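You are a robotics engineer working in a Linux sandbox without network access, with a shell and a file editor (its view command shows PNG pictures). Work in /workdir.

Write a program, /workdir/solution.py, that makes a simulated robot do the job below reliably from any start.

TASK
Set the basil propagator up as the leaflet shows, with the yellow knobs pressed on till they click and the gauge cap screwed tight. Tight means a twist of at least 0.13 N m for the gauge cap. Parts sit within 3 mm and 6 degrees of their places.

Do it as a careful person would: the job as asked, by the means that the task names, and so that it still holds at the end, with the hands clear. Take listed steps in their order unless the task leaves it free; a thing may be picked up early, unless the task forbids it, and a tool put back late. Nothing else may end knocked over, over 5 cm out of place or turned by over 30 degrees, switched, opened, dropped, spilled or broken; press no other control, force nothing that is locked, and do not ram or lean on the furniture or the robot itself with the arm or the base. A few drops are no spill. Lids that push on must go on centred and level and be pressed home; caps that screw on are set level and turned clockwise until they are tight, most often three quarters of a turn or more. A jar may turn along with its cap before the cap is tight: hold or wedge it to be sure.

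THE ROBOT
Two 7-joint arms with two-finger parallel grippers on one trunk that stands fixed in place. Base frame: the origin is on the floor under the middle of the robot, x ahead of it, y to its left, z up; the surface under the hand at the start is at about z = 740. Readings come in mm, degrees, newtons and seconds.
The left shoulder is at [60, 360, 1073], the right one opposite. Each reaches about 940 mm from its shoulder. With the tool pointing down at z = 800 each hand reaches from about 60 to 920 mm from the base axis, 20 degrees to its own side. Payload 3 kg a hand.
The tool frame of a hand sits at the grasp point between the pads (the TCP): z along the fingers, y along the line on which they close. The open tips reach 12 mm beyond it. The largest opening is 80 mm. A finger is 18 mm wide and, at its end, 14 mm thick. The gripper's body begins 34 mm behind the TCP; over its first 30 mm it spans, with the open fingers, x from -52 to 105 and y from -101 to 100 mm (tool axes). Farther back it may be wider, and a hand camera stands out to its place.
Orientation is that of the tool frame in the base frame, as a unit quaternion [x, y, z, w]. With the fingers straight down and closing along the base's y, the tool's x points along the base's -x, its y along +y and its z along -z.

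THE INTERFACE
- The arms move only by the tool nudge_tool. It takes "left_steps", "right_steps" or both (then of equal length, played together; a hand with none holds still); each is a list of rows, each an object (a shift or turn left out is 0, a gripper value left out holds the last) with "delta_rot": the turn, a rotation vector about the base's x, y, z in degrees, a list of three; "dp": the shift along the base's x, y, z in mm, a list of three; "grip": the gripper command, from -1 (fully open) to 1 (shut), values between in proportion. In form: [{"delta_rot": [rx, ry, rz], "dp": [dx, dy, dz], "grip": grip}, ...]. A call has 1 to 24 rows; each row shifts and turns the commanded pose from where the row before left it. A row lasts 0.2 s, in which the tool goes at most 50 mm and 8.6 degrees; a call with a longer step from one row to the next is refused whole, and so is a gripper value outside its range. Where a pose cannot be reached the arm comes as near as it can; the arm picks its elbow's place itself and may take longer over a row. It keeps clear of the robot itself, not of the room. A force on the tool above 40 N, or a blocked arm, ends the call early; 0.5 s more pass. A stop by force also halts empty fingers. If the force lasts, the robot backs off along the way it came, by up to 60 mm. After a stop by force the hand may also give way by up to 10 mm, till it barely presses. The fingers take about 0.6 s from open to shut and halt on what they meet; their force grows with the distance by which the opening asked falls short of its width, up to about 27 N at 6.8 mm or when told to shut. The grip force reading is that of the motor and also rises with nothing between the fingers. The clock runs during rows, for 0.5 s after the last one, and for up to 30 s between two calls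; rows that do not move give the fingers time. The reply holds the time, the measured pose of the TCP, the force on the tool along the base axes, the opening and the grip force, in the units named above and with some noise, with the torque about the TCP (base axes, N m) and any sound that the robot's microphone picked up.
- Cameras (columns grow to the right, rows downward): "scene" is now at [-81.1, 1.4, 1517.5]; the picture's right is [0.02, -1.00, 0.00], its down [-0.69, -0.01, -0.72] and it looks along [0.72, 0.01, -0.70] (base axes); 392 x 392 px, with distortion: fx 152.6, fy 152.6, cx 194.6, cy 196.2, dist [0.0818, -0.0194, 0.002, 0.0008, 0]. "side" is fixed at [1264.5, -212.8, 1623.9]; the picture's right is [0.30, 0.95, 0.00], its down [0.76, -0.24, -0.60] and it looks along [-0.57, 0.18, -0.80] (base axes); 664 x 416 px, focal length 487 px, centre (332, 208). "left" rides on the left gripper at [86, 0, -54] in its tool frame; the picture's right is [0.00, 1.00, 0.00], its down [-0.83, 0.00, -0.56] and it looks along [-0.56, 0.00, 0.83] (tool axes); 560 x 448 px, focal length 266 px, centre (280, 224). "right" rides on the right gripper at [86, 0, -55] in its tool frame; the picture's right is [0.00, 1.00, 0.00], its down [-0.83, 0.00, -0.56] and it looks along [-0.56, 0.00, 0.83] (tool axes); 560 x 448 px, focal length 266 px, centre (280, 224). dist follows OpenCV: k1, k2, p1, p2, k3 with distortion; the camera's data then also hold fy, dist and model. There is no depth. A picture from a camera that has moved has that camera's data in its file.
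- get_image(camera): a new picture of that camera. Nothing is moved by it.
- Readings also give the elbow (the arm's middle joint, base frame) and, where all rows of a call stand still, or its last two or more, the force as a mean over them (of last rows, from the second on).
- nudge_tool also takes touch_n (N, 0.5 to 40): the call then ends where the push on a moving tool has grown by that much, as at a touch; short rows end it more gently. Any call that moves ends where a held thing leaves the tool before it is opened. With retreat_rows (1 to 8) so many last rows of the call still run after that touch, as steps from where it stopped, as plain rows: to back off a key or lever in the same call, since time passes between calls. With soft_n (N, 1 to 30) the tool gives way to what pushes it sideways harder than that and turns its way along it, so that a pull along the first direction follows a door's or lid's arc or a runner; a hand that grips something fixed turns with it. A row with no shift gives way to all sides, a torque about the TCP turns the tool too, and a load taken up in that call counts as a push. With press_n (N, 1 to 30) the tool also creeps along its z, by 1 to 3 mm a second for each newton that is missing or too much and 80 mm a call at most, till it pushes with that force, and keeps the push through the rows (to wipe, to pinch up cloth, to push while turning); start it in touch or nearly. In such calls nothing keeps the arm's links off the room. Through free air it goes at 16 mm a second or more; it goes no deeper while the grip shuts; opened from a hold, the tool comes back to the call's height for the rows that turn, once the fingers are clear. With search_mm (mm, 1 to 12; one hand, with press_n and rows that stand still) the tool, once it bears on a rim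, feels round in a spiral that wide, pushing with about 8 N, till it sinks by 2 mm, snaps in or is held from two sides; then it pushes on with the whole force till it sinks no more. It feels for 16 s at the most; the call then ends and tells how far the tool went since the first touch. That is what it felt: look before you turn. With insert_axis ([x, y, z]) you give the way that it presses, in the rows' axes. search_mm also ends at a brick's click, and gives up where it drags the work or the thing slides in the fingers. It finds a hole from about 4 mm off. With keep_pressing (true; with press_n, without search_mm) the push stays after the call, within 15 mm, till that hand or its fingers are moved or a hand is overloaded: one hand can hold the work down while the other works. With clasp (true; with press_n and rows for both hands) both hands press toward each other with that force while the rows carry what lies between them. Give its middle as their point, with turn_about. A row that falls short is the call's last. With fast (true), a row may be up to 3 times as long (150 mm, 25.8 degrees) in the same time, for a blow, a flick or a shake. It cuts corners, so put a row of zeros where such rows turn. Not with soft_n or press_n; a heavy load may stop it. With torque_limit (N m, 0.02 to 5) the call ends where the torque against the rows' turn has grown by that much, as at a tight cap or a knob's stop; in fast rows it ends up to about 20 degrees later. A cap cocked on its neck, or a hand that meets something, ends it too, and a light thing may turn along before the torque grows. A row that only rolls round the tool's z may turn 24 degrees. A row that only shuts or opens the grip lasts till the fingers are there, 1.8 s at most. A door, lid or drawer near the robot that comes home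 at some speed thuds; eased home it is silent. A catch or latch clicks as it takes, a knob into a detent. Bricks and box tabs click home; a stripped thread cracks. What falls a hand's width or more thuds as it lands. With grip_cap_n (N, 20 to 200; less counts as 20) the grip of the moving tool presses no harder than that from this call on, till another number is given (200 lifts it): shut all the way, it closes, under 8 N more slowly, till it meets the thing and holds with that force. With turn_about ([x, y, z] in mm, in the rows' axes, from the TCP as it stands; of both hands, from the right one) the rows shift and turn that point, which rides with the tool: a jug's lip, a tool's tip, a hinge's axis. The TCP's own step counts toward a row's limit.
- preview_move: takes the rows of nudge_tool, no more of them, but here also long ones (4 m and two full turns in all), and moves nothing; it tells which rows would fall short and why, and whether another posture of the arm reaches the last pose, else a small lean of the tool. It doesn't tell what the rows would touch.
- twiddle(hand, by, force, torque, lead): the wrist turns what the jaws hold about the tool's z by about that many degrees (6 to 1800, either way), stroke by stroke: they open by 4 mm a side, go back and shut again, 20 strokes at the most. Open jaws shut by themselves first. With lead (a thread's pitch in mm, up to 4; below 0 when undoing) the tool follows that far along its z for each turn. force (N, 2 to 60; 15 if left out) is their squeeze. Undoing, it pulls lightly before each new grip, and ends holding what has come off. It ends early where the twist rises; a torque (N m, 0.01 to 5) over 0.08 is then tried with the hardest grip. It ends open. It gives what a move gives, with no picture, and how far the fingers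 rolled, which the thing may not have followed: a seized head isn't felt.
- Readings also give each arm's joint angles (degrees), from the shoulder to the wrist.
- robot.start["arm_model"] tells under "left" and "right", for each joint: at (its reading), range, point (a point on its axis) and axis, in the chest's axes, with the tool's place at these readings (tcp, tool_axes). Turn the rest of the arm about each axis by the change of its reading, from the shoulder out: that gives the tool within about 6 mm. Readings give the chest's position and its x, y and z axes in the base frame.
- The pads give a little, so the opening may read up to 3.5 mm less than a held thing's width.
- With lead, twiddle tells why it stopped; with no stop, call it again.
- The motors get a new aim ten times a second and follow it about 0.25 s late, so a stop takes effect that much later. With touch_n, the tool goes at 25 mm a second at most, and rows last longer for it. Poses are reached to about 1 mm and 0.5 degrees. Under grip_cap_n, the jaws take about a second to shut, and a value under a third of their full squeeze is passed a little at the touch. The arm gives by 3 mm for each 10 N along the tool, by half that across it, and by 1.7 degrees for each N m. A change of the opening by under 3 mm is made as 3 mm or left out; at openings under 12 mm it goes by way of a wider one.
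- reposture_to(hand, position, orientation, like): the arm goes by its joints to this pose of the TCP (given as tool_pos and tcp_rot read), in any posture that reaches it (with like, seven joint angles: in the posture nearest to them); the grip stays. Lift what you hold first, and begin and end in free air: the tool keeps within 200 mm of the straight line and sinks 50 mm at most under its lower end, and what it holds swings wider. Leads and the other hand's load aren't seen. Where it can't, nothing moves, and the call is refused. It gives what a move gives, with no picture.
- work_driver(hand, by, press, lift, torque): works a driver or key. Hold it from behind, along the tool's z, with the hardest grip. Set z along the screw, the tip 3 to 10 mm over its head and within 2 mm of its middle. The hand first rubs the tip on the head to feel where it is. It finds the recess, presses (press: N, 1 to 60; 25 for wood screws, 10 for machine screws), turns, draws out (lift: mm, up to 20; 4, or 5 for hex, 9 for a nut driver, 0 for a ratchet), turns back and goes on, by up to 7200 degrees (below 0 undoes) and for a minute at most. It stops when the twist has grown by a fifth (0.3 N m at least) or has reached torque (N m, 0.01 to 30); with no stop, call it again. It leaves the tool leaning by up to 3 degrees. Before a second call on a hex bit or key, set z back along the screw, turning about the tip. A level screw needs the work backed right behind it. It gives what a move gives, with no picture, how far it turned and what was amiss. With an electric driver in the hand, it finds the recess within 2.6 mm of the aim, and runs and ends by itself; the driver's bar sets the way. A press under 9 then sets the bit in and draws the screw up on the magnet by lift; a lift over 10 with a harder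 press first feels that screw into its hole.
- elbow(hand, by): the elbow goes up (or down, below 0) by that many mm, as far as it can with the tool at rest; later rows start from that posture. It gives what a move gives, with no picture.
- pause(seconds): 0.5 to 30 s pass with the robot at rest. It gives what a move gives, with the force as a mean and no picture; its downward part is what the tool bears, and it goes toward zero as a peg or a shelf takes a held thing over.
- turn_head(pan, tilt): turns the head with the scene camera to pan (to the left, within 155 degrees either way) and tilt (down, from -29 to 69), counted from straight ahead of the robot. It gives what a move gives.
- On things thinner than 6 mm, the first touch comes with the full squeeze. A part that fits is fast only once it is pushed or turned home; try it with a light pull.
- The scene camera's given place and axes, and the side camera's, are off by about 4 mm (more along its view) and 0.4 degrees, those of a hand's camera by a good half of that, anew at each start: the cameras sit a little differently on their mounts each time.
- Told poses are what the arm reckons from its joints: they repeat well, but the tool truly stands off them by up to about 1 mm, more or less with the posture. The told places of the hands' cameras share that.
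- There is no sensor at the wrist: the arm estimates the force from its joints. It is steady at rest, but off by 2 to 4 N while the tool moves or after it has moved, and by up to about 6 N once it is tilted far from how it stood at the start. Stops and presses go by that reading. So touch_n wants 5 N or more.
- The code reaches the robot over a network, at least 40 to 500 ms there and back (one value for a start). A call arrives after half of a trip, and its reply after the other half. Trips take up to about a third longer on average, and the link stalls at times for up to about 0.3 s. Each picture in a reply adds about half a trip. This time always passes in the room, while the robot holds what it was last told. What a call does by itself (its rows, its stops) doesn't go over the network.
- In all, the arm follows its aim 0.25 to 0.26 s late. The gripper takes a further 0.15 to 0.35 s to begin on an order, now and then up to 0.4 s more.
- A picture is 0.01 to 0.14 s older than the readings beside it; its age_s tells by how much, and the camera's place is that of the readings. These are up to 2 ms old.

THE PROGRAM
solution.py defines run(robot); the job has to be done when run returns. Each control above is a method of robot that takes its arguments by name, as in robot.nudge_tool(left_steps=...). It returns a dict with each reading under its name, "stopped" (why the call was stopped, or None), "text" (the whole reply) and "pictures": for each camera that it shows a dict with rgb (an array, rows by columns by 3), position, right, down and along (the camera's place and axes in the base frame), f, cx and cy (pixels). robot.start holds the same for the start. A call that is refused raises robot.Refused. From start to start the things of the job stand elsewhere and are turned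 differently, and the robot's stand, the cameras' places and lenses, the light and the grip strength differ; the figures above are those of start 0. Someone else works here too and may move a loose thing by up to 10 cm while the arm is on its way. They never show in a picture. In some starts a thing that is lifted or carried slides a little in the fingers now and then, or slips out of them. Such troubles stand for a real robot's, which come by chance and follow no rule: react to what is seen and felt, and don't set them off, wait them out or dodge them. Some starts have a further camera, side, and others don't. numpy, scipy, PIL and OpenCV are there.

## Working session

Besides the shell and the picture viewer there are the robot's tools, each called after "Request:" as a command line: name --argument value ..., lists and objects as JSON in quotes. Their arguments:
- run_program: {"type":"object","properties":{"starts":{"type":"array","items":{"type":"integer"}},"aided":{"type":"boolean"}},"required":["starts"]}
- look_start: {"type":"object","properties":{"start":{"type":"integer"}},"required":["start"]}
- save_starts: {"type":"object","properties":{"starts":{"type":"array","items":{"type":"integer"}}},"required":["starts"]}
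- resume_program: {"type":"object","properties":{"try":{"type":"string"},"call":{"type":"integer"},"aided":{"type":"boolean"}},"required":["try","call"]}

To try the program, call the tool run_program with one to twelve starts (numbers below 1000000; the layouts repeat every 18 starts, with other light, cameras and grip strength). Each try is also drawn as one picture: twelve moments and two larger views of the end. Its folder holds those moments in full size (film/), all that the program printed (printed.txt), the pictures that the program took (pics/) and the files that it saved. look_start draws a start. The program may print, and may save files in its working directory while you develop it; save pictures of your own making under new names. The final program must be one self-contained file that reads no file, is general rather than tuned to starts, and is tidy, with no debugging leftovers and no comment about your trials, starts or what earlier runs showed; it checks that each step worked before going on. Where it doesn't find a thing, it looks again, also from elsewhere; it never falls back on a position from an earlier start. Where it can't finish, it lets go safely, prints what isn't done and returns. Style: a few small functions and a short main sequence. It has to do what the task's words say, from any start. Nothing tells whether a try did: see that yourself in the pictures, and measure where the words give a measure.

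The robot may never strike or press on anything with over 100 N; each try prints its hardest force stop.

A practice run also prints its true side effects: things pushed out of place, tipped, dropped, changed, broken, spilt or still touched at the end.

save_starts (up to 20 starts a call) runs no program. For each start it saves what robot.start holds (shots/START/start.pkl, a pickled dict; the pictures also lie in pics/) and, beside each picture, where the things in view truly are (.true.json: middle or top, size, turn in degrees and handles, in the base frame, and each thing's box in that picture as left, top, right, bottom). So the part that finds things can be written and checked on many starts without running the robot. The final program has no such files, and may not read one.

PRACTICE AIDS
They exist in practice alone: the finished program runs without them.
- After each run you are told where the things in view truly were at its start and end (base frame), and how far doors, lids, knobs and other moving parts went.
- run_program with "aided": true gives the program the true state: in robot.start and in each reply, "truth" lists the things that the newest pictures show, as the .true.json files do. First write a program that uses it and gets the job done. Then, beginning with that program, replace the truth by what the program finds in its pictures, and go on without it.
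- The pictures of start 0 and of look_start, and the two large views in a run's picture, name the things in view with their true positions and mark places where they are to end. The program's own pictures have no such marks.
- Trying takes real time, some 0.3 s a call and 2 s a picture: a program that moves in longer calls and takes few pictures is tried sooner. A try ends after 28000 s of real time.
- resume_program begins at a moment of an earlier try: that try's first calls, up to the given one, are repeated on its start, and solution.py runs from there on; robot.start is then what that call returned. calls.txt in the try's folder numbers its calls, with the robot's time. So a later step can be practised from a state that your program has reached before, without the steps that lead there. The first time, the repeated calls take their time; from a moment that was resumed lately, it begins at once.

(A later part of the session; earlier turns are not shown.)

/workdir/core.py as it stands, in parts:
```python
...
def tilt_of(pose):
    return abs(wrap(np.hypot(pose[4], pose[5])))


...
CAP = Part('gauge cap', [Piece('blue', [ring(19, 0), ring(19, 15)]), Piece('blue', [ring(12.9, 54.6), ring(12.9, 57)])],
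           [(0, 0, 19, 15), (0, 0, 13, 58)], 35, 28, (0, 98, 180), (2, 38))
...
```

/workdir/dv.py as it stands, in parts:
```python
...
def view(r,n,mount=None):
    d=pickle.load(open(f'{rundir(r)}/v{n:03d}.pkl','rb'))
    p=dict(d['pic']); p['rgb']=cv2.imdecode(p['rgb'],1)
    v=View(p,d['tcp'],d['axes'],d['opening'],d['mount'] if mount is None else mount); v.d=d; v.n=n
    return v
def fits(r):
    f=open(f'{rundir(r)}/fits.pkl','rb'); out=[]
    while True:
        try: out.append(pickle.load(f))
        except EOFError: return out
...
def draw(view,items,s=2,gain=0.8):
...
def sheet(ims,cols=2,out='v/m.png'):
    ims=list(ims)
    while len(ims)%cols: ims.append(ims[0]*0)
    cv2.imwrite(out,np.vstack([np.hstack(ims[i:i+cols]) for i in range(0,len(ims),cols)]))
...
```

```bash
cd /workdir; n=$(grep -n -m1 'passed its limit' runs/030_start255/log.txt | cut -d: -f1); sed -n "$((n+23)),$((n+200))p" runs/030_start255/log.txt | grep -v -E 'm 0\.[0-3]' | grep -v '^#.*w [0-9.]* $' | cut -c1-170 | head -40; cat dv.py | head -30; cat zoom.py
```

```text
  fit deck v[18, 19] -> [623.7   0.9 800.9  89.7   0.4   0.1] d [-9.3 10.9 20.9 -0.3 15.4 15.1] m 0.92 
  fit deck v[18, 19] -> [623.7   0.9 800.9  89.7   0.3   0.1] d [-9.3 10.9 20.9 -0.3 15.3  0.1] m 0.92 
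  fit deck v[18, 19] -> [623.7   0.9 801.   89.7   0.4   0.1] d [ -9.3  10.9  21.   -0.3  15.4 -14.9] m 0.92 
  fit deck v[18, 19] -> [623.7   0.9 800.9  89.7   0.4   0.1] d [-9.3 10.9 20.9 -0.3  0.4 15.1] m 0.92 
  fit deck v[18, 19] -> [623.7   0.9 801.   89.7   0.4   0.1] d [-9.3 10.9 21.  -0.3  0.4  0.1] m 0.92 
  fit deck v[18, 19] -> [623.7   0.9 801.   89.7   0.4   0.1] d [ -9.3  10.9  21.   -0.3   0.4 -14.9] m 0.92 
  fit deck v[18, 19] -> [623.7   0.9 800.9  89.7   0.4   0.1] d [ -9.3  10.9  20.9  -0.3 -14.6  15.1] m 0.92 
  fit deck v[18, 19] -> [623.7   0.9 800.9  89.7   0.4   0.1] d [ -9.3  10.9  20.9  -0.3 -14.6   0.1] m 0.92 
  fit deck v[18, 19] -> [623.7   0.9 801.   89.7   0.4   0.1] d [-0.3 -1.1 -4.  -0.3 15.4 15.1] m 0.92 
  fit deck v[18, 19] -> [623.6   0.9 801.   89.7   0.4   0.1] d [-0.4 -1.1 -4.  -0.3 15.4  0.1] m 0.92 
  fit deck v[18, 19] -> [623.6   1.  801.   89.7   0.4   0.1] d [ -0.4  -1.   -4.   -0.3  15.4 -14.9] m 0.92 
  fit deck v[18, 19] -> [623.7   0.9 801.   89.7   0.4   0.1] d [-0.3 -1.1 -4.  -0.3  0.4 15.1] m 0.92 
  fit deck v[18, 19] -> [623.6   1.  801.   89.7   0.4   0.1] d [-0.4 -1.  -4.  -0.3  0.4  0.1] m 0.92 
  fit deck v[18, 19] -> [623.6   1.  801.   89.7   0.4   0.1] d [ -0.4  -1.   -4.   -0.3   0.4 -14.9] m 0.92 
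  fit deck v[18, 19] -> [623.7   0.9 801.   89.7   0.4   0.1] d [ -0.3  -1.1  -4.   -0.3 -14.6  15.1] m 0.92 
  fit deck v[18, 19] -> [623.6   1.  801.   89.7   0.4   0.1] d [ -0.4  -1.   -4.   -0.3 -14.6   0.1] m 0.92 
  fit deck v[18, 19] -> [623.7   0.9 801.   89.7   0.4   0.1] d [-0.3 25.9 -4.  -0.3 15.4 15.1] m 0.92 
  fit deck v[18, 19] -> [623.7   0.9 801.   89.7   0.4   0.1] d [-0.3 25.9 -4.  -0.3 15.4  0.1] m 0.92 
  fit deck v[18, 19] -> [623.7   0.9 801.   89.7   0.4   0.1] d [ -0.3  25.9  -4.   -0.3  15.4 -14.9] m 0.92 
  fit deck v[18, 19] -> [623.5   0.8 801.1  89.5   0.1   0.2] d [-0.5 25.8 -3.9 -0.5  0.1 15.2] m 0.92 
  fit deck v[18, 19] -> [623.7   0.9 801.   89.7   0.4   0.1] d [-0.3 25.9 -4.  -0.3  0.4  0.1] m 0.92 
  fit deck v[18, 19] -> [623.6   0.9 801.   89.7   0.4   0.1] d [-0.   0.1  0.1 -0.   0.   0. ] m 0.92 
  fit deck v[18, 19] -> [623.6   0.9 801.   89.7   0.4   0.1] d [-0.1  0.   0.1 -0.  -0.   0. ] m 0.92 
  fit deck v[18, 19] -> [623.6   0.9 801.   89.7   0.4   0.1] d [-0.  0.  0. -0.  0.  0.] m 0.92 
  fit deck v[18, 19] -> [623.6   0.9 801.   89.7   0.4   0.1] d [-0.  0.  0. -0.  0.  0.] m 0.92 
  fit deck v[18, 19] -> [623.6   0.9 801.   89.7   0.4   0.1] d [-0.   0.1  0.1 -0.   0.   0. ] m 0.92 
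  fit deck v[18, 19] -> [623.6   0.9 801.   89.7   0.4   0.1] d [-0.  0.  0. -0.  0.  0.] m 0.92 
  look 20 left tcp [624.4   0.7 892.1] yaw 0 lean 0 w 50.2
  fit deck v[20] -> [625.   -1.1 799.7  89.5  -0.   -0. ] d [ 1.3 -2.1 -1.4 -0.2 -0.4 -0.1] m 0.93 
held 30.2 26.5
  look 21 left tcp [625.4  -0.8 820.5] yaw 0 lean 0 w 30.2
  fit deck v[21] -> [625.   -0.2 799.5  89.6  -0.   -0.1] d [-0.   0.7 -0.2  0.1 -0.  -0.1] m 0.91 
  fit deck v[21] -> [625.   -0.2 799.5  89.6  -0.   -0.1] d [-0.   0.7  3.8  0.1 -0.  -0.1] m 0.91 
in hand [0.  0.7 0.2] [-0.  -0.1] 0.91
  look 22 left tcp [663.4 290.8 802.9] yaw -2 lean 0 w 30.2
  fit deck v[22] -> [663.4 291.8 782.1  87.3   0.2   0.1] d [0.6 0.3 0.6 0.1 0.1 0. ] m 0.97 
in hand [-0.5  0.4 -0.6] [0.1 0. ] 0.97
#105 182.2 nudge l n9 {'touch_n': 6} [663.8, 290.2, 764.7] F [-1.6, 1.1, -0.3] Tz 0.15 w 30.2 stopped in row 9 (left hand): the force on the tool changed by as much as wa
deck short -0.14127441807238483
  look 23 left tcp [ 574.4  230.  1001.8] yaw 0 lean 10 w 41.2
import glob,pickle,sys,os
from core import *
import core
np.set_printoptions(precision=1,suppress=True,linewidth=170)
def rundir(r): return sorted(glob.glob(f'runs/{r}*'))[0] if not os.path.isdir(str(r)) else r
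def view(r,n,mount=None):
    d=pickle.load(open(f'{rundir(r)}/v{n:03d}.pkl','rb'))
    p=dict(d['pic']); p['rgb']=cv2.imdecode(p['rgb'],1)
    v=View(p,d['tcp'],d['axes'],d['opening'],d['mount'] if mount is None else mount); v.d=d; v.n=n
    return v
def fits(r):
    f=open(f'{rundir(r)}/fits.pkl','rb'); out=[]
    while True:
        try: out.append(pickle.load(f))
        except EOFError: return out
def truth(r,n):
    return pickle.load(open(f'{rundir(r)}/t{n:03d}.pkl','rb'))
PARTS={x.name:x for k,x in list(vars(core).items())[::-1] if isinstance(x,Part)}; PARTS['pot rim']=POT_RIM
def draw(view,items,s=2,gain=0.8):
    im=cv2.resize((255*(view.picture['rgb'][:,:,::-1]/255.)**gain).astype(np.uint8),None,fx=s,fy=s,interpolation=cv2.INTER_CUBIC)
    for part,pose in items:
        P,N,E,W=find_edges(view,part,pose,2)
        for q,e,w in zip(view.project(placed(P,pose)),E,W):
            ok=w>0.5 and np.linalg.norm(q-e)<1
            cv2.circle(im,tuple(np.int32((q+.5)*s)),1,(0,255,0) if ok else (0,0,255),-1)
    im=im[::-1,::-1].copy()
    cv2.putText(im,str(getattr(view,'n','')),(5,25),0,0.8,(0,0,255),2)
    return im
def sheet(ims,cols=2,out='v/m.png'):
    ims=list(ims)
from dv import *
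def crop(v,items,centre,s=6,half=40):
    im=draw(v,items,s)
    c=(v.project(np.asarray(centre,float))+.5)*s
    c=np.int32([im.shape[1]-c[0],im.shape[0]-c[1]]); h=half*s
    im=np.pad(im,((h,h),(h,h),(0,0)))
    c=np.clip(c,0,[im.shape[1]-2*h,im.shape[0]-2*h])
    out=im[c[1]:c[1]+2*h,c[0]:c[0]+2*h].copy(); cv2.putText(out,str(v.n),(5,20),0,0.7,(0,0,255),2)
    return out
if __name__=='__main__':
    # zoom.py run s half cols n[r] ... : crops round the last fit that used view n
    r=sys.argv[1]; s,half,cols=map(int,sys.argv[2:5]); F=fits(r); ims=[]
    for a in sys.argv[5:]:
        n=int(a.rstrip('r')); f=[f for f in F if n in f[0] and f[1]!='deck'][-1]; P=PARTS[f[1]]
        ims.append(crop(view(r,n),[] if a.endswith('r') else [(P,f[3])],middle(P,f[3]),s,half))
    sheet(ims,cols)
```

```bash
cd /workdir; sed -n 1,100p runs/030_start255/log.txt | grep -E '^(  fit (tank|deck) v\[(1[0-6]|[6-9])|held|in hand|#(6[0-9]|70) )' | cut -c1-170 | tail -16; python3 - <<'E'
from dv import *
r='030_start255'
sheet([draw(view(r,n),[],1) for n in (17,18,20)],3)
E
```

```text
  fit tank v[9] -> [766.3 -17.  740.   90.5   0.    0. ] d [-0.2 -6.7  0.   0.2  0.   0. ] m 0.56 
  fit tank v[13, 14] -> [624.4  -1.9 740.   89.8   0.    0. ] d [ 2.3 -2.5  0.   0.1  0.   0. ] m 0.81 
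#60 112.5 nudge l n15  [670.0, 291.6, 910.2] F [-1.1, 1.0, -0.8] Tz 0.03 w 50.0 
```

View /workdir/v/m.png

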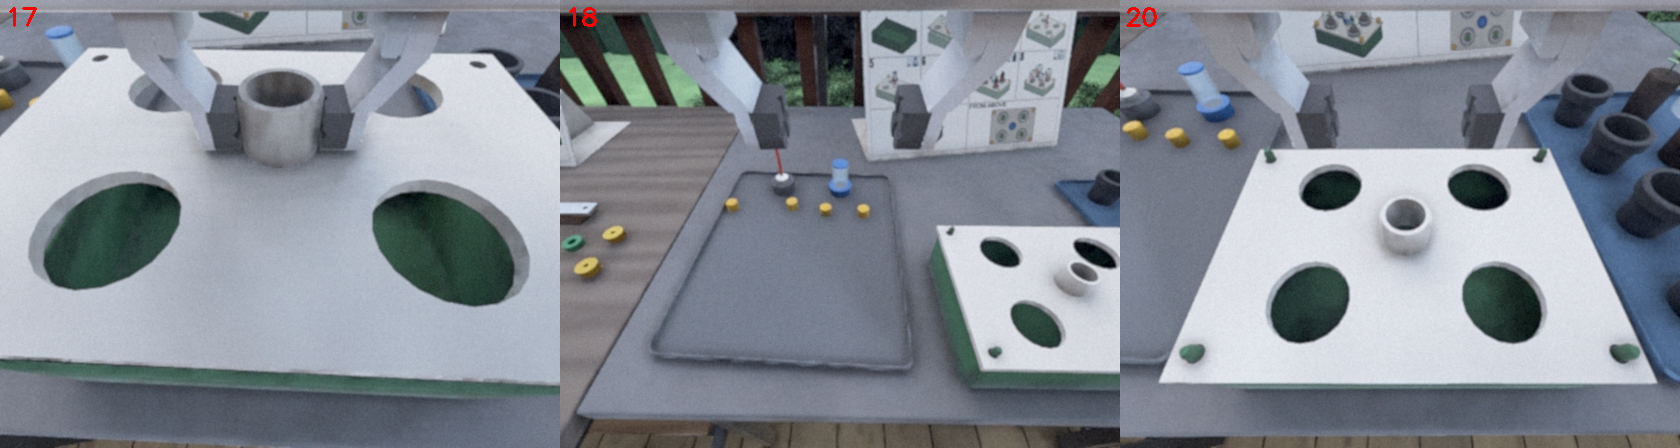

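```bash
cd /workdir; python3 - <<'E'
from dv import *
r='030_start258'
F=fits(r)
f=[f for f in F if 192 in f[0]][-1]
sheet([draw(view(r,n),[(CAP,f[3])],1) for n in (191,192)]+[draw(view('030_start252',n),[],1) for n in [[f for f in fits('030_start252') if f[1]=='seedling' and f[3][2]>810 and f[4]>0.5 and tilt_of(f[3])>50][2][0][0]]],3)
E
grep -n "deck short" -A2 runs/0{23,29,30}*/log.txt | grep -E '#' | awk '{for(i=1;i<=NF;i++) if($i=="Tz") print $(i-1)}' | paste - - | tr '\n' ';'
```

```text
-0.3]	-3.0];0.8]	0.5];1.4]	0.6];1.8]	-0.2];-0.4]	-0.1];0.6]	0.5];1.4]	1.7];2.2]	-0.1];1.1]	-0.2];3.3]	0.1];0.8]	2.2];1.8]	-1.1];0.4]	-0.2];0.8]	0.7];0.2]	0.7];-0.8]	-1.0];4.6]	-1.7];1.0]	-0.5];0.4]	0.0];3.5]	0.9];2.0]	-0.8];-1.4]	-1.5];-0.3]	-1.4];4.3]	-2.5];1.6]	-1.5];0.5]	-0.1];-1.1]	-1.6];1.6]	-0.4];1.3]	-0.1];1.5]	-2.1];1.6]	0.0];3.1]	-1.2];-0.4]	-1.8];-1.0]	-1.3];0.7]	-0.5];1.6]	-0.6];0.1]	-1.1];0.6]	-1.3];
```

View /workdir/v/m.png

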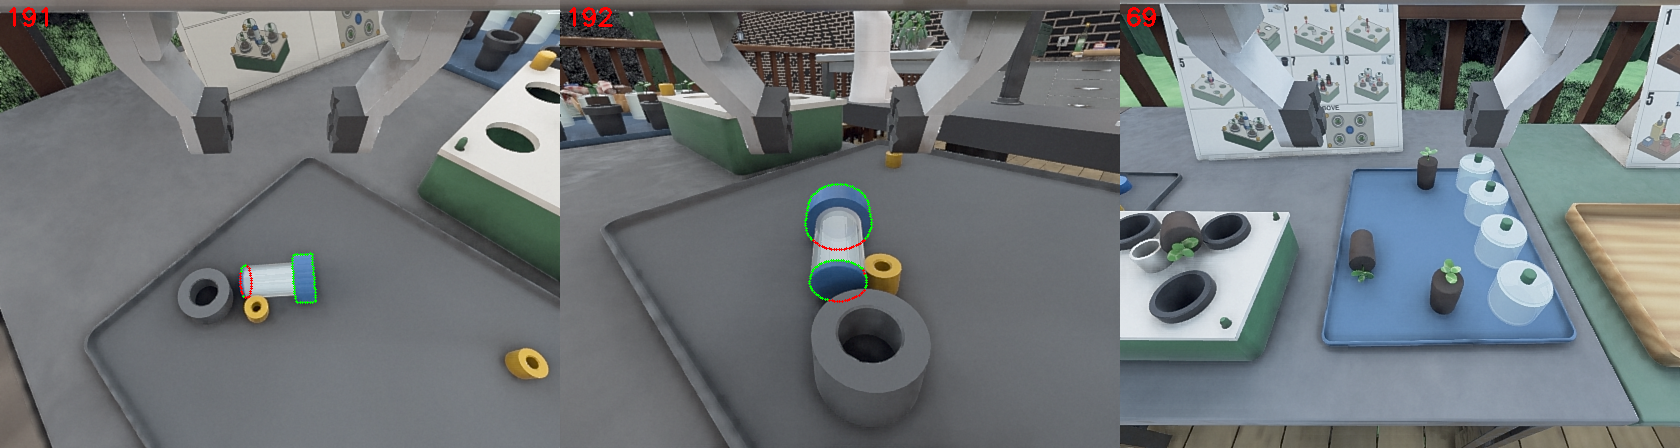

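```bash
cd /workdir; grep -n -E '^(FETCH|PUT|SHOVE|TROUBLE|DROP|INSTALL)|look .*tcp \[ 574' runs/030_start258/log.txt | sed -e 's/  */ /g' | cut -c1-110 | awk 'NR>8' | grep -v -E 'no room to put the knob|FETCH knob \[ 20' | head -60
```

```text
234:DROP knob [721.2 122.8 805.7 -9.5 4.6 24.3]
237:TROUBLE dropped on purpose 245.1
247: look 32 left tcp [ 574.8 229.7 1001.8] yaw 0 lean 10 w 42.1
268:FETCH knob [ 6. -39.4 -47.8 7.5] [791.9 238.8 743.2 0. 0. 0. ] job003
316:INSTALL knob (103, -68, 5)
318:FETCH float [ 0. -8.7 -8.7 50. ] [843. 240.6 745. 0. 0. 0. ] job004
333:TROUBLE there is no room to put the float down 361.9
335:PUT 39.0 [610.8 280. 843.2] -18.28390147694873 0.0 [611.3 279.9 744. ]
362: look 51 left tcp [ 574.6 229.5 1001.4] yaw 0 lean 10 w 32.8
370:FETCH knob [ 18. -52.1 -28.7 4.4] [849.9 190.7 743.5 0. 0. 0. ] job005
390:PUT 36.5 [723.2 275.5 768.3] -37.268595107907714 18.0 [723.2 275.5 744. ]
409:FETCH knob [ 0. -27.3 -28.7 25.4] [723.1 274.7 743.3 0. 0. 0. ] job006
427:DROP knob [726.2 273.1 835. -27.5 -5.2 -10.7]
430:TROUBLE dropped on purpose 516.2
439: look 62 left tcp [ 574.3 229.6 1001.9] yaw 0 lean 10 w 41.8
484: look 72 left tcp [ 574.2 229.5 1002.3] yaw 0 lean 10 w 28.1
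491: look 74 left tcp [ 574.2 230.8 1002. ] yaw 0 lean 10 w 28.1
540: look 84 left tcp [ 574.9 230. 1001.7] yaw 0 lean 10 w 28.1
579: look 92 left tcp [ 574.6 229.9 1001.7] yaw 0 lean 10 w 28.1
586: look 94 left tcp [ 574. 230.1 1001.4] yaw 0 lean 10 w 28.1
601:INSTALL knob (103, 68, 5)
629: look 102 left tcp [ 574.3 229.8 1001.5] yaw 0 lean 10 w 28.1
666: look 109 left tcp [ 574.3 230. 1001.5] yaw 0 lean 10 w 28.1
710: look 119 left tcp [ 574.6 230.2 1001.8] yaw 0 lean 10 w 28.1
747: look 127 left tcp [ 574.3 229.8 1001.8] yaw 0 lean 10 w 28.1
753: look 129 left tcp [ 574. 230.1 1001.6] yaw 0 lean 10 w 28.1
796: look 139 left tcp [ 574.1 230.7 1001.4] yaw 0 lean 10 w 28.1
811:INSTALL float (0, 0, -56)
812:FETCH float [ 0. -8.2 -38.4 2.5] [611. 280.4 743.1 0. 0. 0. ] job015
829:DROP float [570.2 287.4 812.8 -7.9 3.8 24.5]
832:TROUBLE dropped on purpose 1095.0
859:FETCH float [-35. -9. 0. 15.8] [611.4 280.7 754.5 -0. 14.5 92.1] job016
877:PUT 6.4 [625. 243.1 761.3] -137.76625765178804 -35.0 [663.3 277.9 744. ]
902:FETCH float [20. 42.9 0. 19.2] [697.3 310.6 754.4 0. 63.5 -68.2] job017
920:PUT 7.1 [603.8 275.6 760.8] -83.63644754609149 20.0 [609.2 226.9 744. ]
940:FETCH float [ 25. -87. 0. 9.] [604.6 175.6 754.3 0. -93.2 -4.8] job018
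957:PUT 31.0 [612.8 272.8 844.2] -78.28390147694873 -63.0 [611.3 279.9 744. ]
979:FETCH float [ 0. -8.7 -38.4 2.5] [613. 275.7 743.1 0. 0. 0. ] job019
1028:INSTALL gauge cap (0, 0, 22)
1029:FETCH gauge cap [ 6. -15.7 -38.4 15.1] [838.1 140.9 743.4 0. 0. 0. ] job020
1050:DROP gauge cap [787.2 67.9 813.1 -15.5 -3.4 -11. ]
1053:TROUBLE dropped on purpose 1467.3
1066: look 182 left tcp [ 574.1 229.8 1001.7] yaw 0 lean 10 w 52.2
1080:FETCH gauge cap [ 0. 0. 0. -99.] [812.9 182.8 763.8 0. -55.2 79.8] job021
1082:SHOVE 7.3 [883.1 197.1 769.4] [-105.9 4.1 0. ] -2.2138244018975115 30
1109:FETCH gauge cap [ 25. -134.3 0. 11. ] [721.8 176.2 763.6 0. -69.9 68.2] job022
1124:TROUBLE the fingers do not get round the gauge cap 1602.2
1134: look 194 left tcp [ 574.5 229.7 1001.5] yaw 0 lean 10 w 48.2
1138: look 196 left tcp [ 574.5 230.2 1001.9] yaw 0 lean 10 w 48.2
1151:FETCH gauge cap [ 25. -134.6 0. 11. ] [721.6 176.7 763.8 0. -69.7 68.7] job023
1163:TROUBLE the fingers do not get round the gauge cap 1676.1
1177: look 206 left tcp [ 574.5 229.7 1001.5] yaw 0 lean 10 w 48.2
1190:FETCH gauge cap [ 25. -134.5 0. 11. ] [721.6 176.7 763.6 -0. -69.7 68.4] job024
1202:TROUBLE the fingers do not get round the gauge cap 1749.0
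1216: look 216 left tcp [ 574.4 230.5 1001.9] yaw 0 lean 10 w 48.2
1229:FETCH gauge cap [ 25. -134.9 0. 11.1] [721.5 176.7 763.8 0. -69.3 69. ] job025
1243:TROUBLE the fingers do not get round the gauge cap 1824.8
```

```bash
cd /workdir; python3 - <<'E'
from dv import *
r='030_start258'
sheet([draw(view(r,n),[],1)[60:330,100:460] for n in (33,52,63,140,183,195)],3)
E
sed -n 318,336p runs/030_start258/log.txt | cut -c1-170; sed -n 1080,1092p runs/030_start258/log.txt | cut -c1-200
```

```text
FETCH float [ 0.  -8.7 -8.7 50. ] [843.  240.6 745.    0.    0.    0. ] job004
#209 343.7 nudge l n1  [567.9, -199.1, 910.0] F [0.9, 2.1, 0.7] Tz -0.03 w 20.9 
#210 348.6 nudge l n21  [839.6, 240.8, 909.9] F [1.7, 0.8, -0.9] Tz -0.09 w 20.9 
  look 44 left tcp [839.6 240.6 910.1] yaw -99 lean 0 w 20.9
  fit float v[44] -> [841.9 240.7 745.    0.    0.    0. ] d [-1.1  0.1  0.   0.   0.   0. ] m 0.76 
#213 354.8 nudge l n20  [842.1, 240.7, 909.8] F [1.2, 0.3, 0.0] Tz -0.07 w 20.9 
#214 355.7 nudge l n1  [842.3, 241.0, 888.1] F [1.5, -0.5, 0.7] Tz 0.0 w 20.9 
  look 45 left tcp [842.2 241.2 888.2] yaw -9 lean 0 w 20.9
  fit float v[44, 45] -> [841.9 241.4 745.9   0.    0.    0. ] d [0.  0.7 0.9 0.  0.  0. ] m 0.79 
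  fit float v[45] -> [841.8 241.5 745.9   0.    0.    0. ] d [-0.1  0.   0.   0.   0.   0. ] m 0.81 
#217 359.0 nudge l n5  [842.2, 241.2, 862.4] F [0.5, 1.3, 0.7] Tz -0.02 w 20.9 
#218 360.6 nudge l n4 {'touch_n': 6} [841.7, 241.6, 845.3] F [0.5, 0.1, 1.3] Tz -0.03 w 20.9 
cramped False short 0.9462109726583776
#219 361.9 nudge l n1  [841.5, 241.4, 845.0] F [0.6, 0.0, 1.0] Tz -0.05 w 10.8 
held 10.8 33.5
TROUBLE there is no room to put the float down 361.9
preview [610.8 280.  843.2] -18.28390147694873 0.0 every row is in reach
PUT 39.0 [610.8 280.  843.2] -18.28390147694873 0.0 [611.3 279.9 744. ]
#221 365.0 nudge l n4  [841.9, 241.0, 925.6] F [2.4, 0.7, -0.6] Tz -0.06 w 10.8 
FETCH gauge cap [  0.   0.   0. -99.] [812.9 182.8 763.8   0.  -55.2  79.8] job021
preview [883.1 197.1 769.4] -2.2138244018975115 30 every row is in reach
SHOVE 7.3 [883.1 197.1 769.4] [-105.9    4.1    0. ] -2.2138244018975115 30
#878 1520.5 nudge l n1  [817.3, 227.3, 909.3] F [-0.7, -0.8, 0.2] Tz -0.07 w 0.0 
#879 1521.8 nudge l n3  [816.8, 228.0, 909.8] F [0.8, -0.8, -0.5] Tz 0.06 w 0.0 
#880 1527.3 nudge l n24  [847.5, 204.5, 910.6] F [0.9, -0.9, 1.7] Tz -0.01 w 0.0 
#881 1528.8 nudge l n4  [847.6, 203.7, 910.2] F [0.3, -0.8, 0.7] Tz 0.09 w 0.0 
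#882 1529.8 nudge l n2  [847.6, 203.7, 910.1] F [0.2, -0.8, 0.7] Tz 0.06 w 0.0 
#883 1531.9 nudge l n7  [883.5, 197.3, 910.5] F [1.5, -1.3, 1.7] Tz 0.06 w 0.0 
#884 1533.2 nudge l n3  [883.0, 197.6, 838.6] F [1.0, 0.0, 1.4] Tz -0.1 w 0.0 
#885 1537.2 nudge l n14 {'touch_n': np.float64(6.75)} [882.6, 196.5, 769.9] F [0.6, -1.4, 0.8] Tz 0.02 w 0.0 
#886 1542.7 nudge l n24 {'touch_n': 9} [798.1, 199.2, 771.1] F [4.4, -1.0, 5.7] Tz -0.07 w 0.0 
#887 1545.4 nudge l n10 {'touch_n': 9} [776.2, 200.3, 770.7] F [3.5, -0.2, 4.5] Tz -0.12 w 0.0 
```

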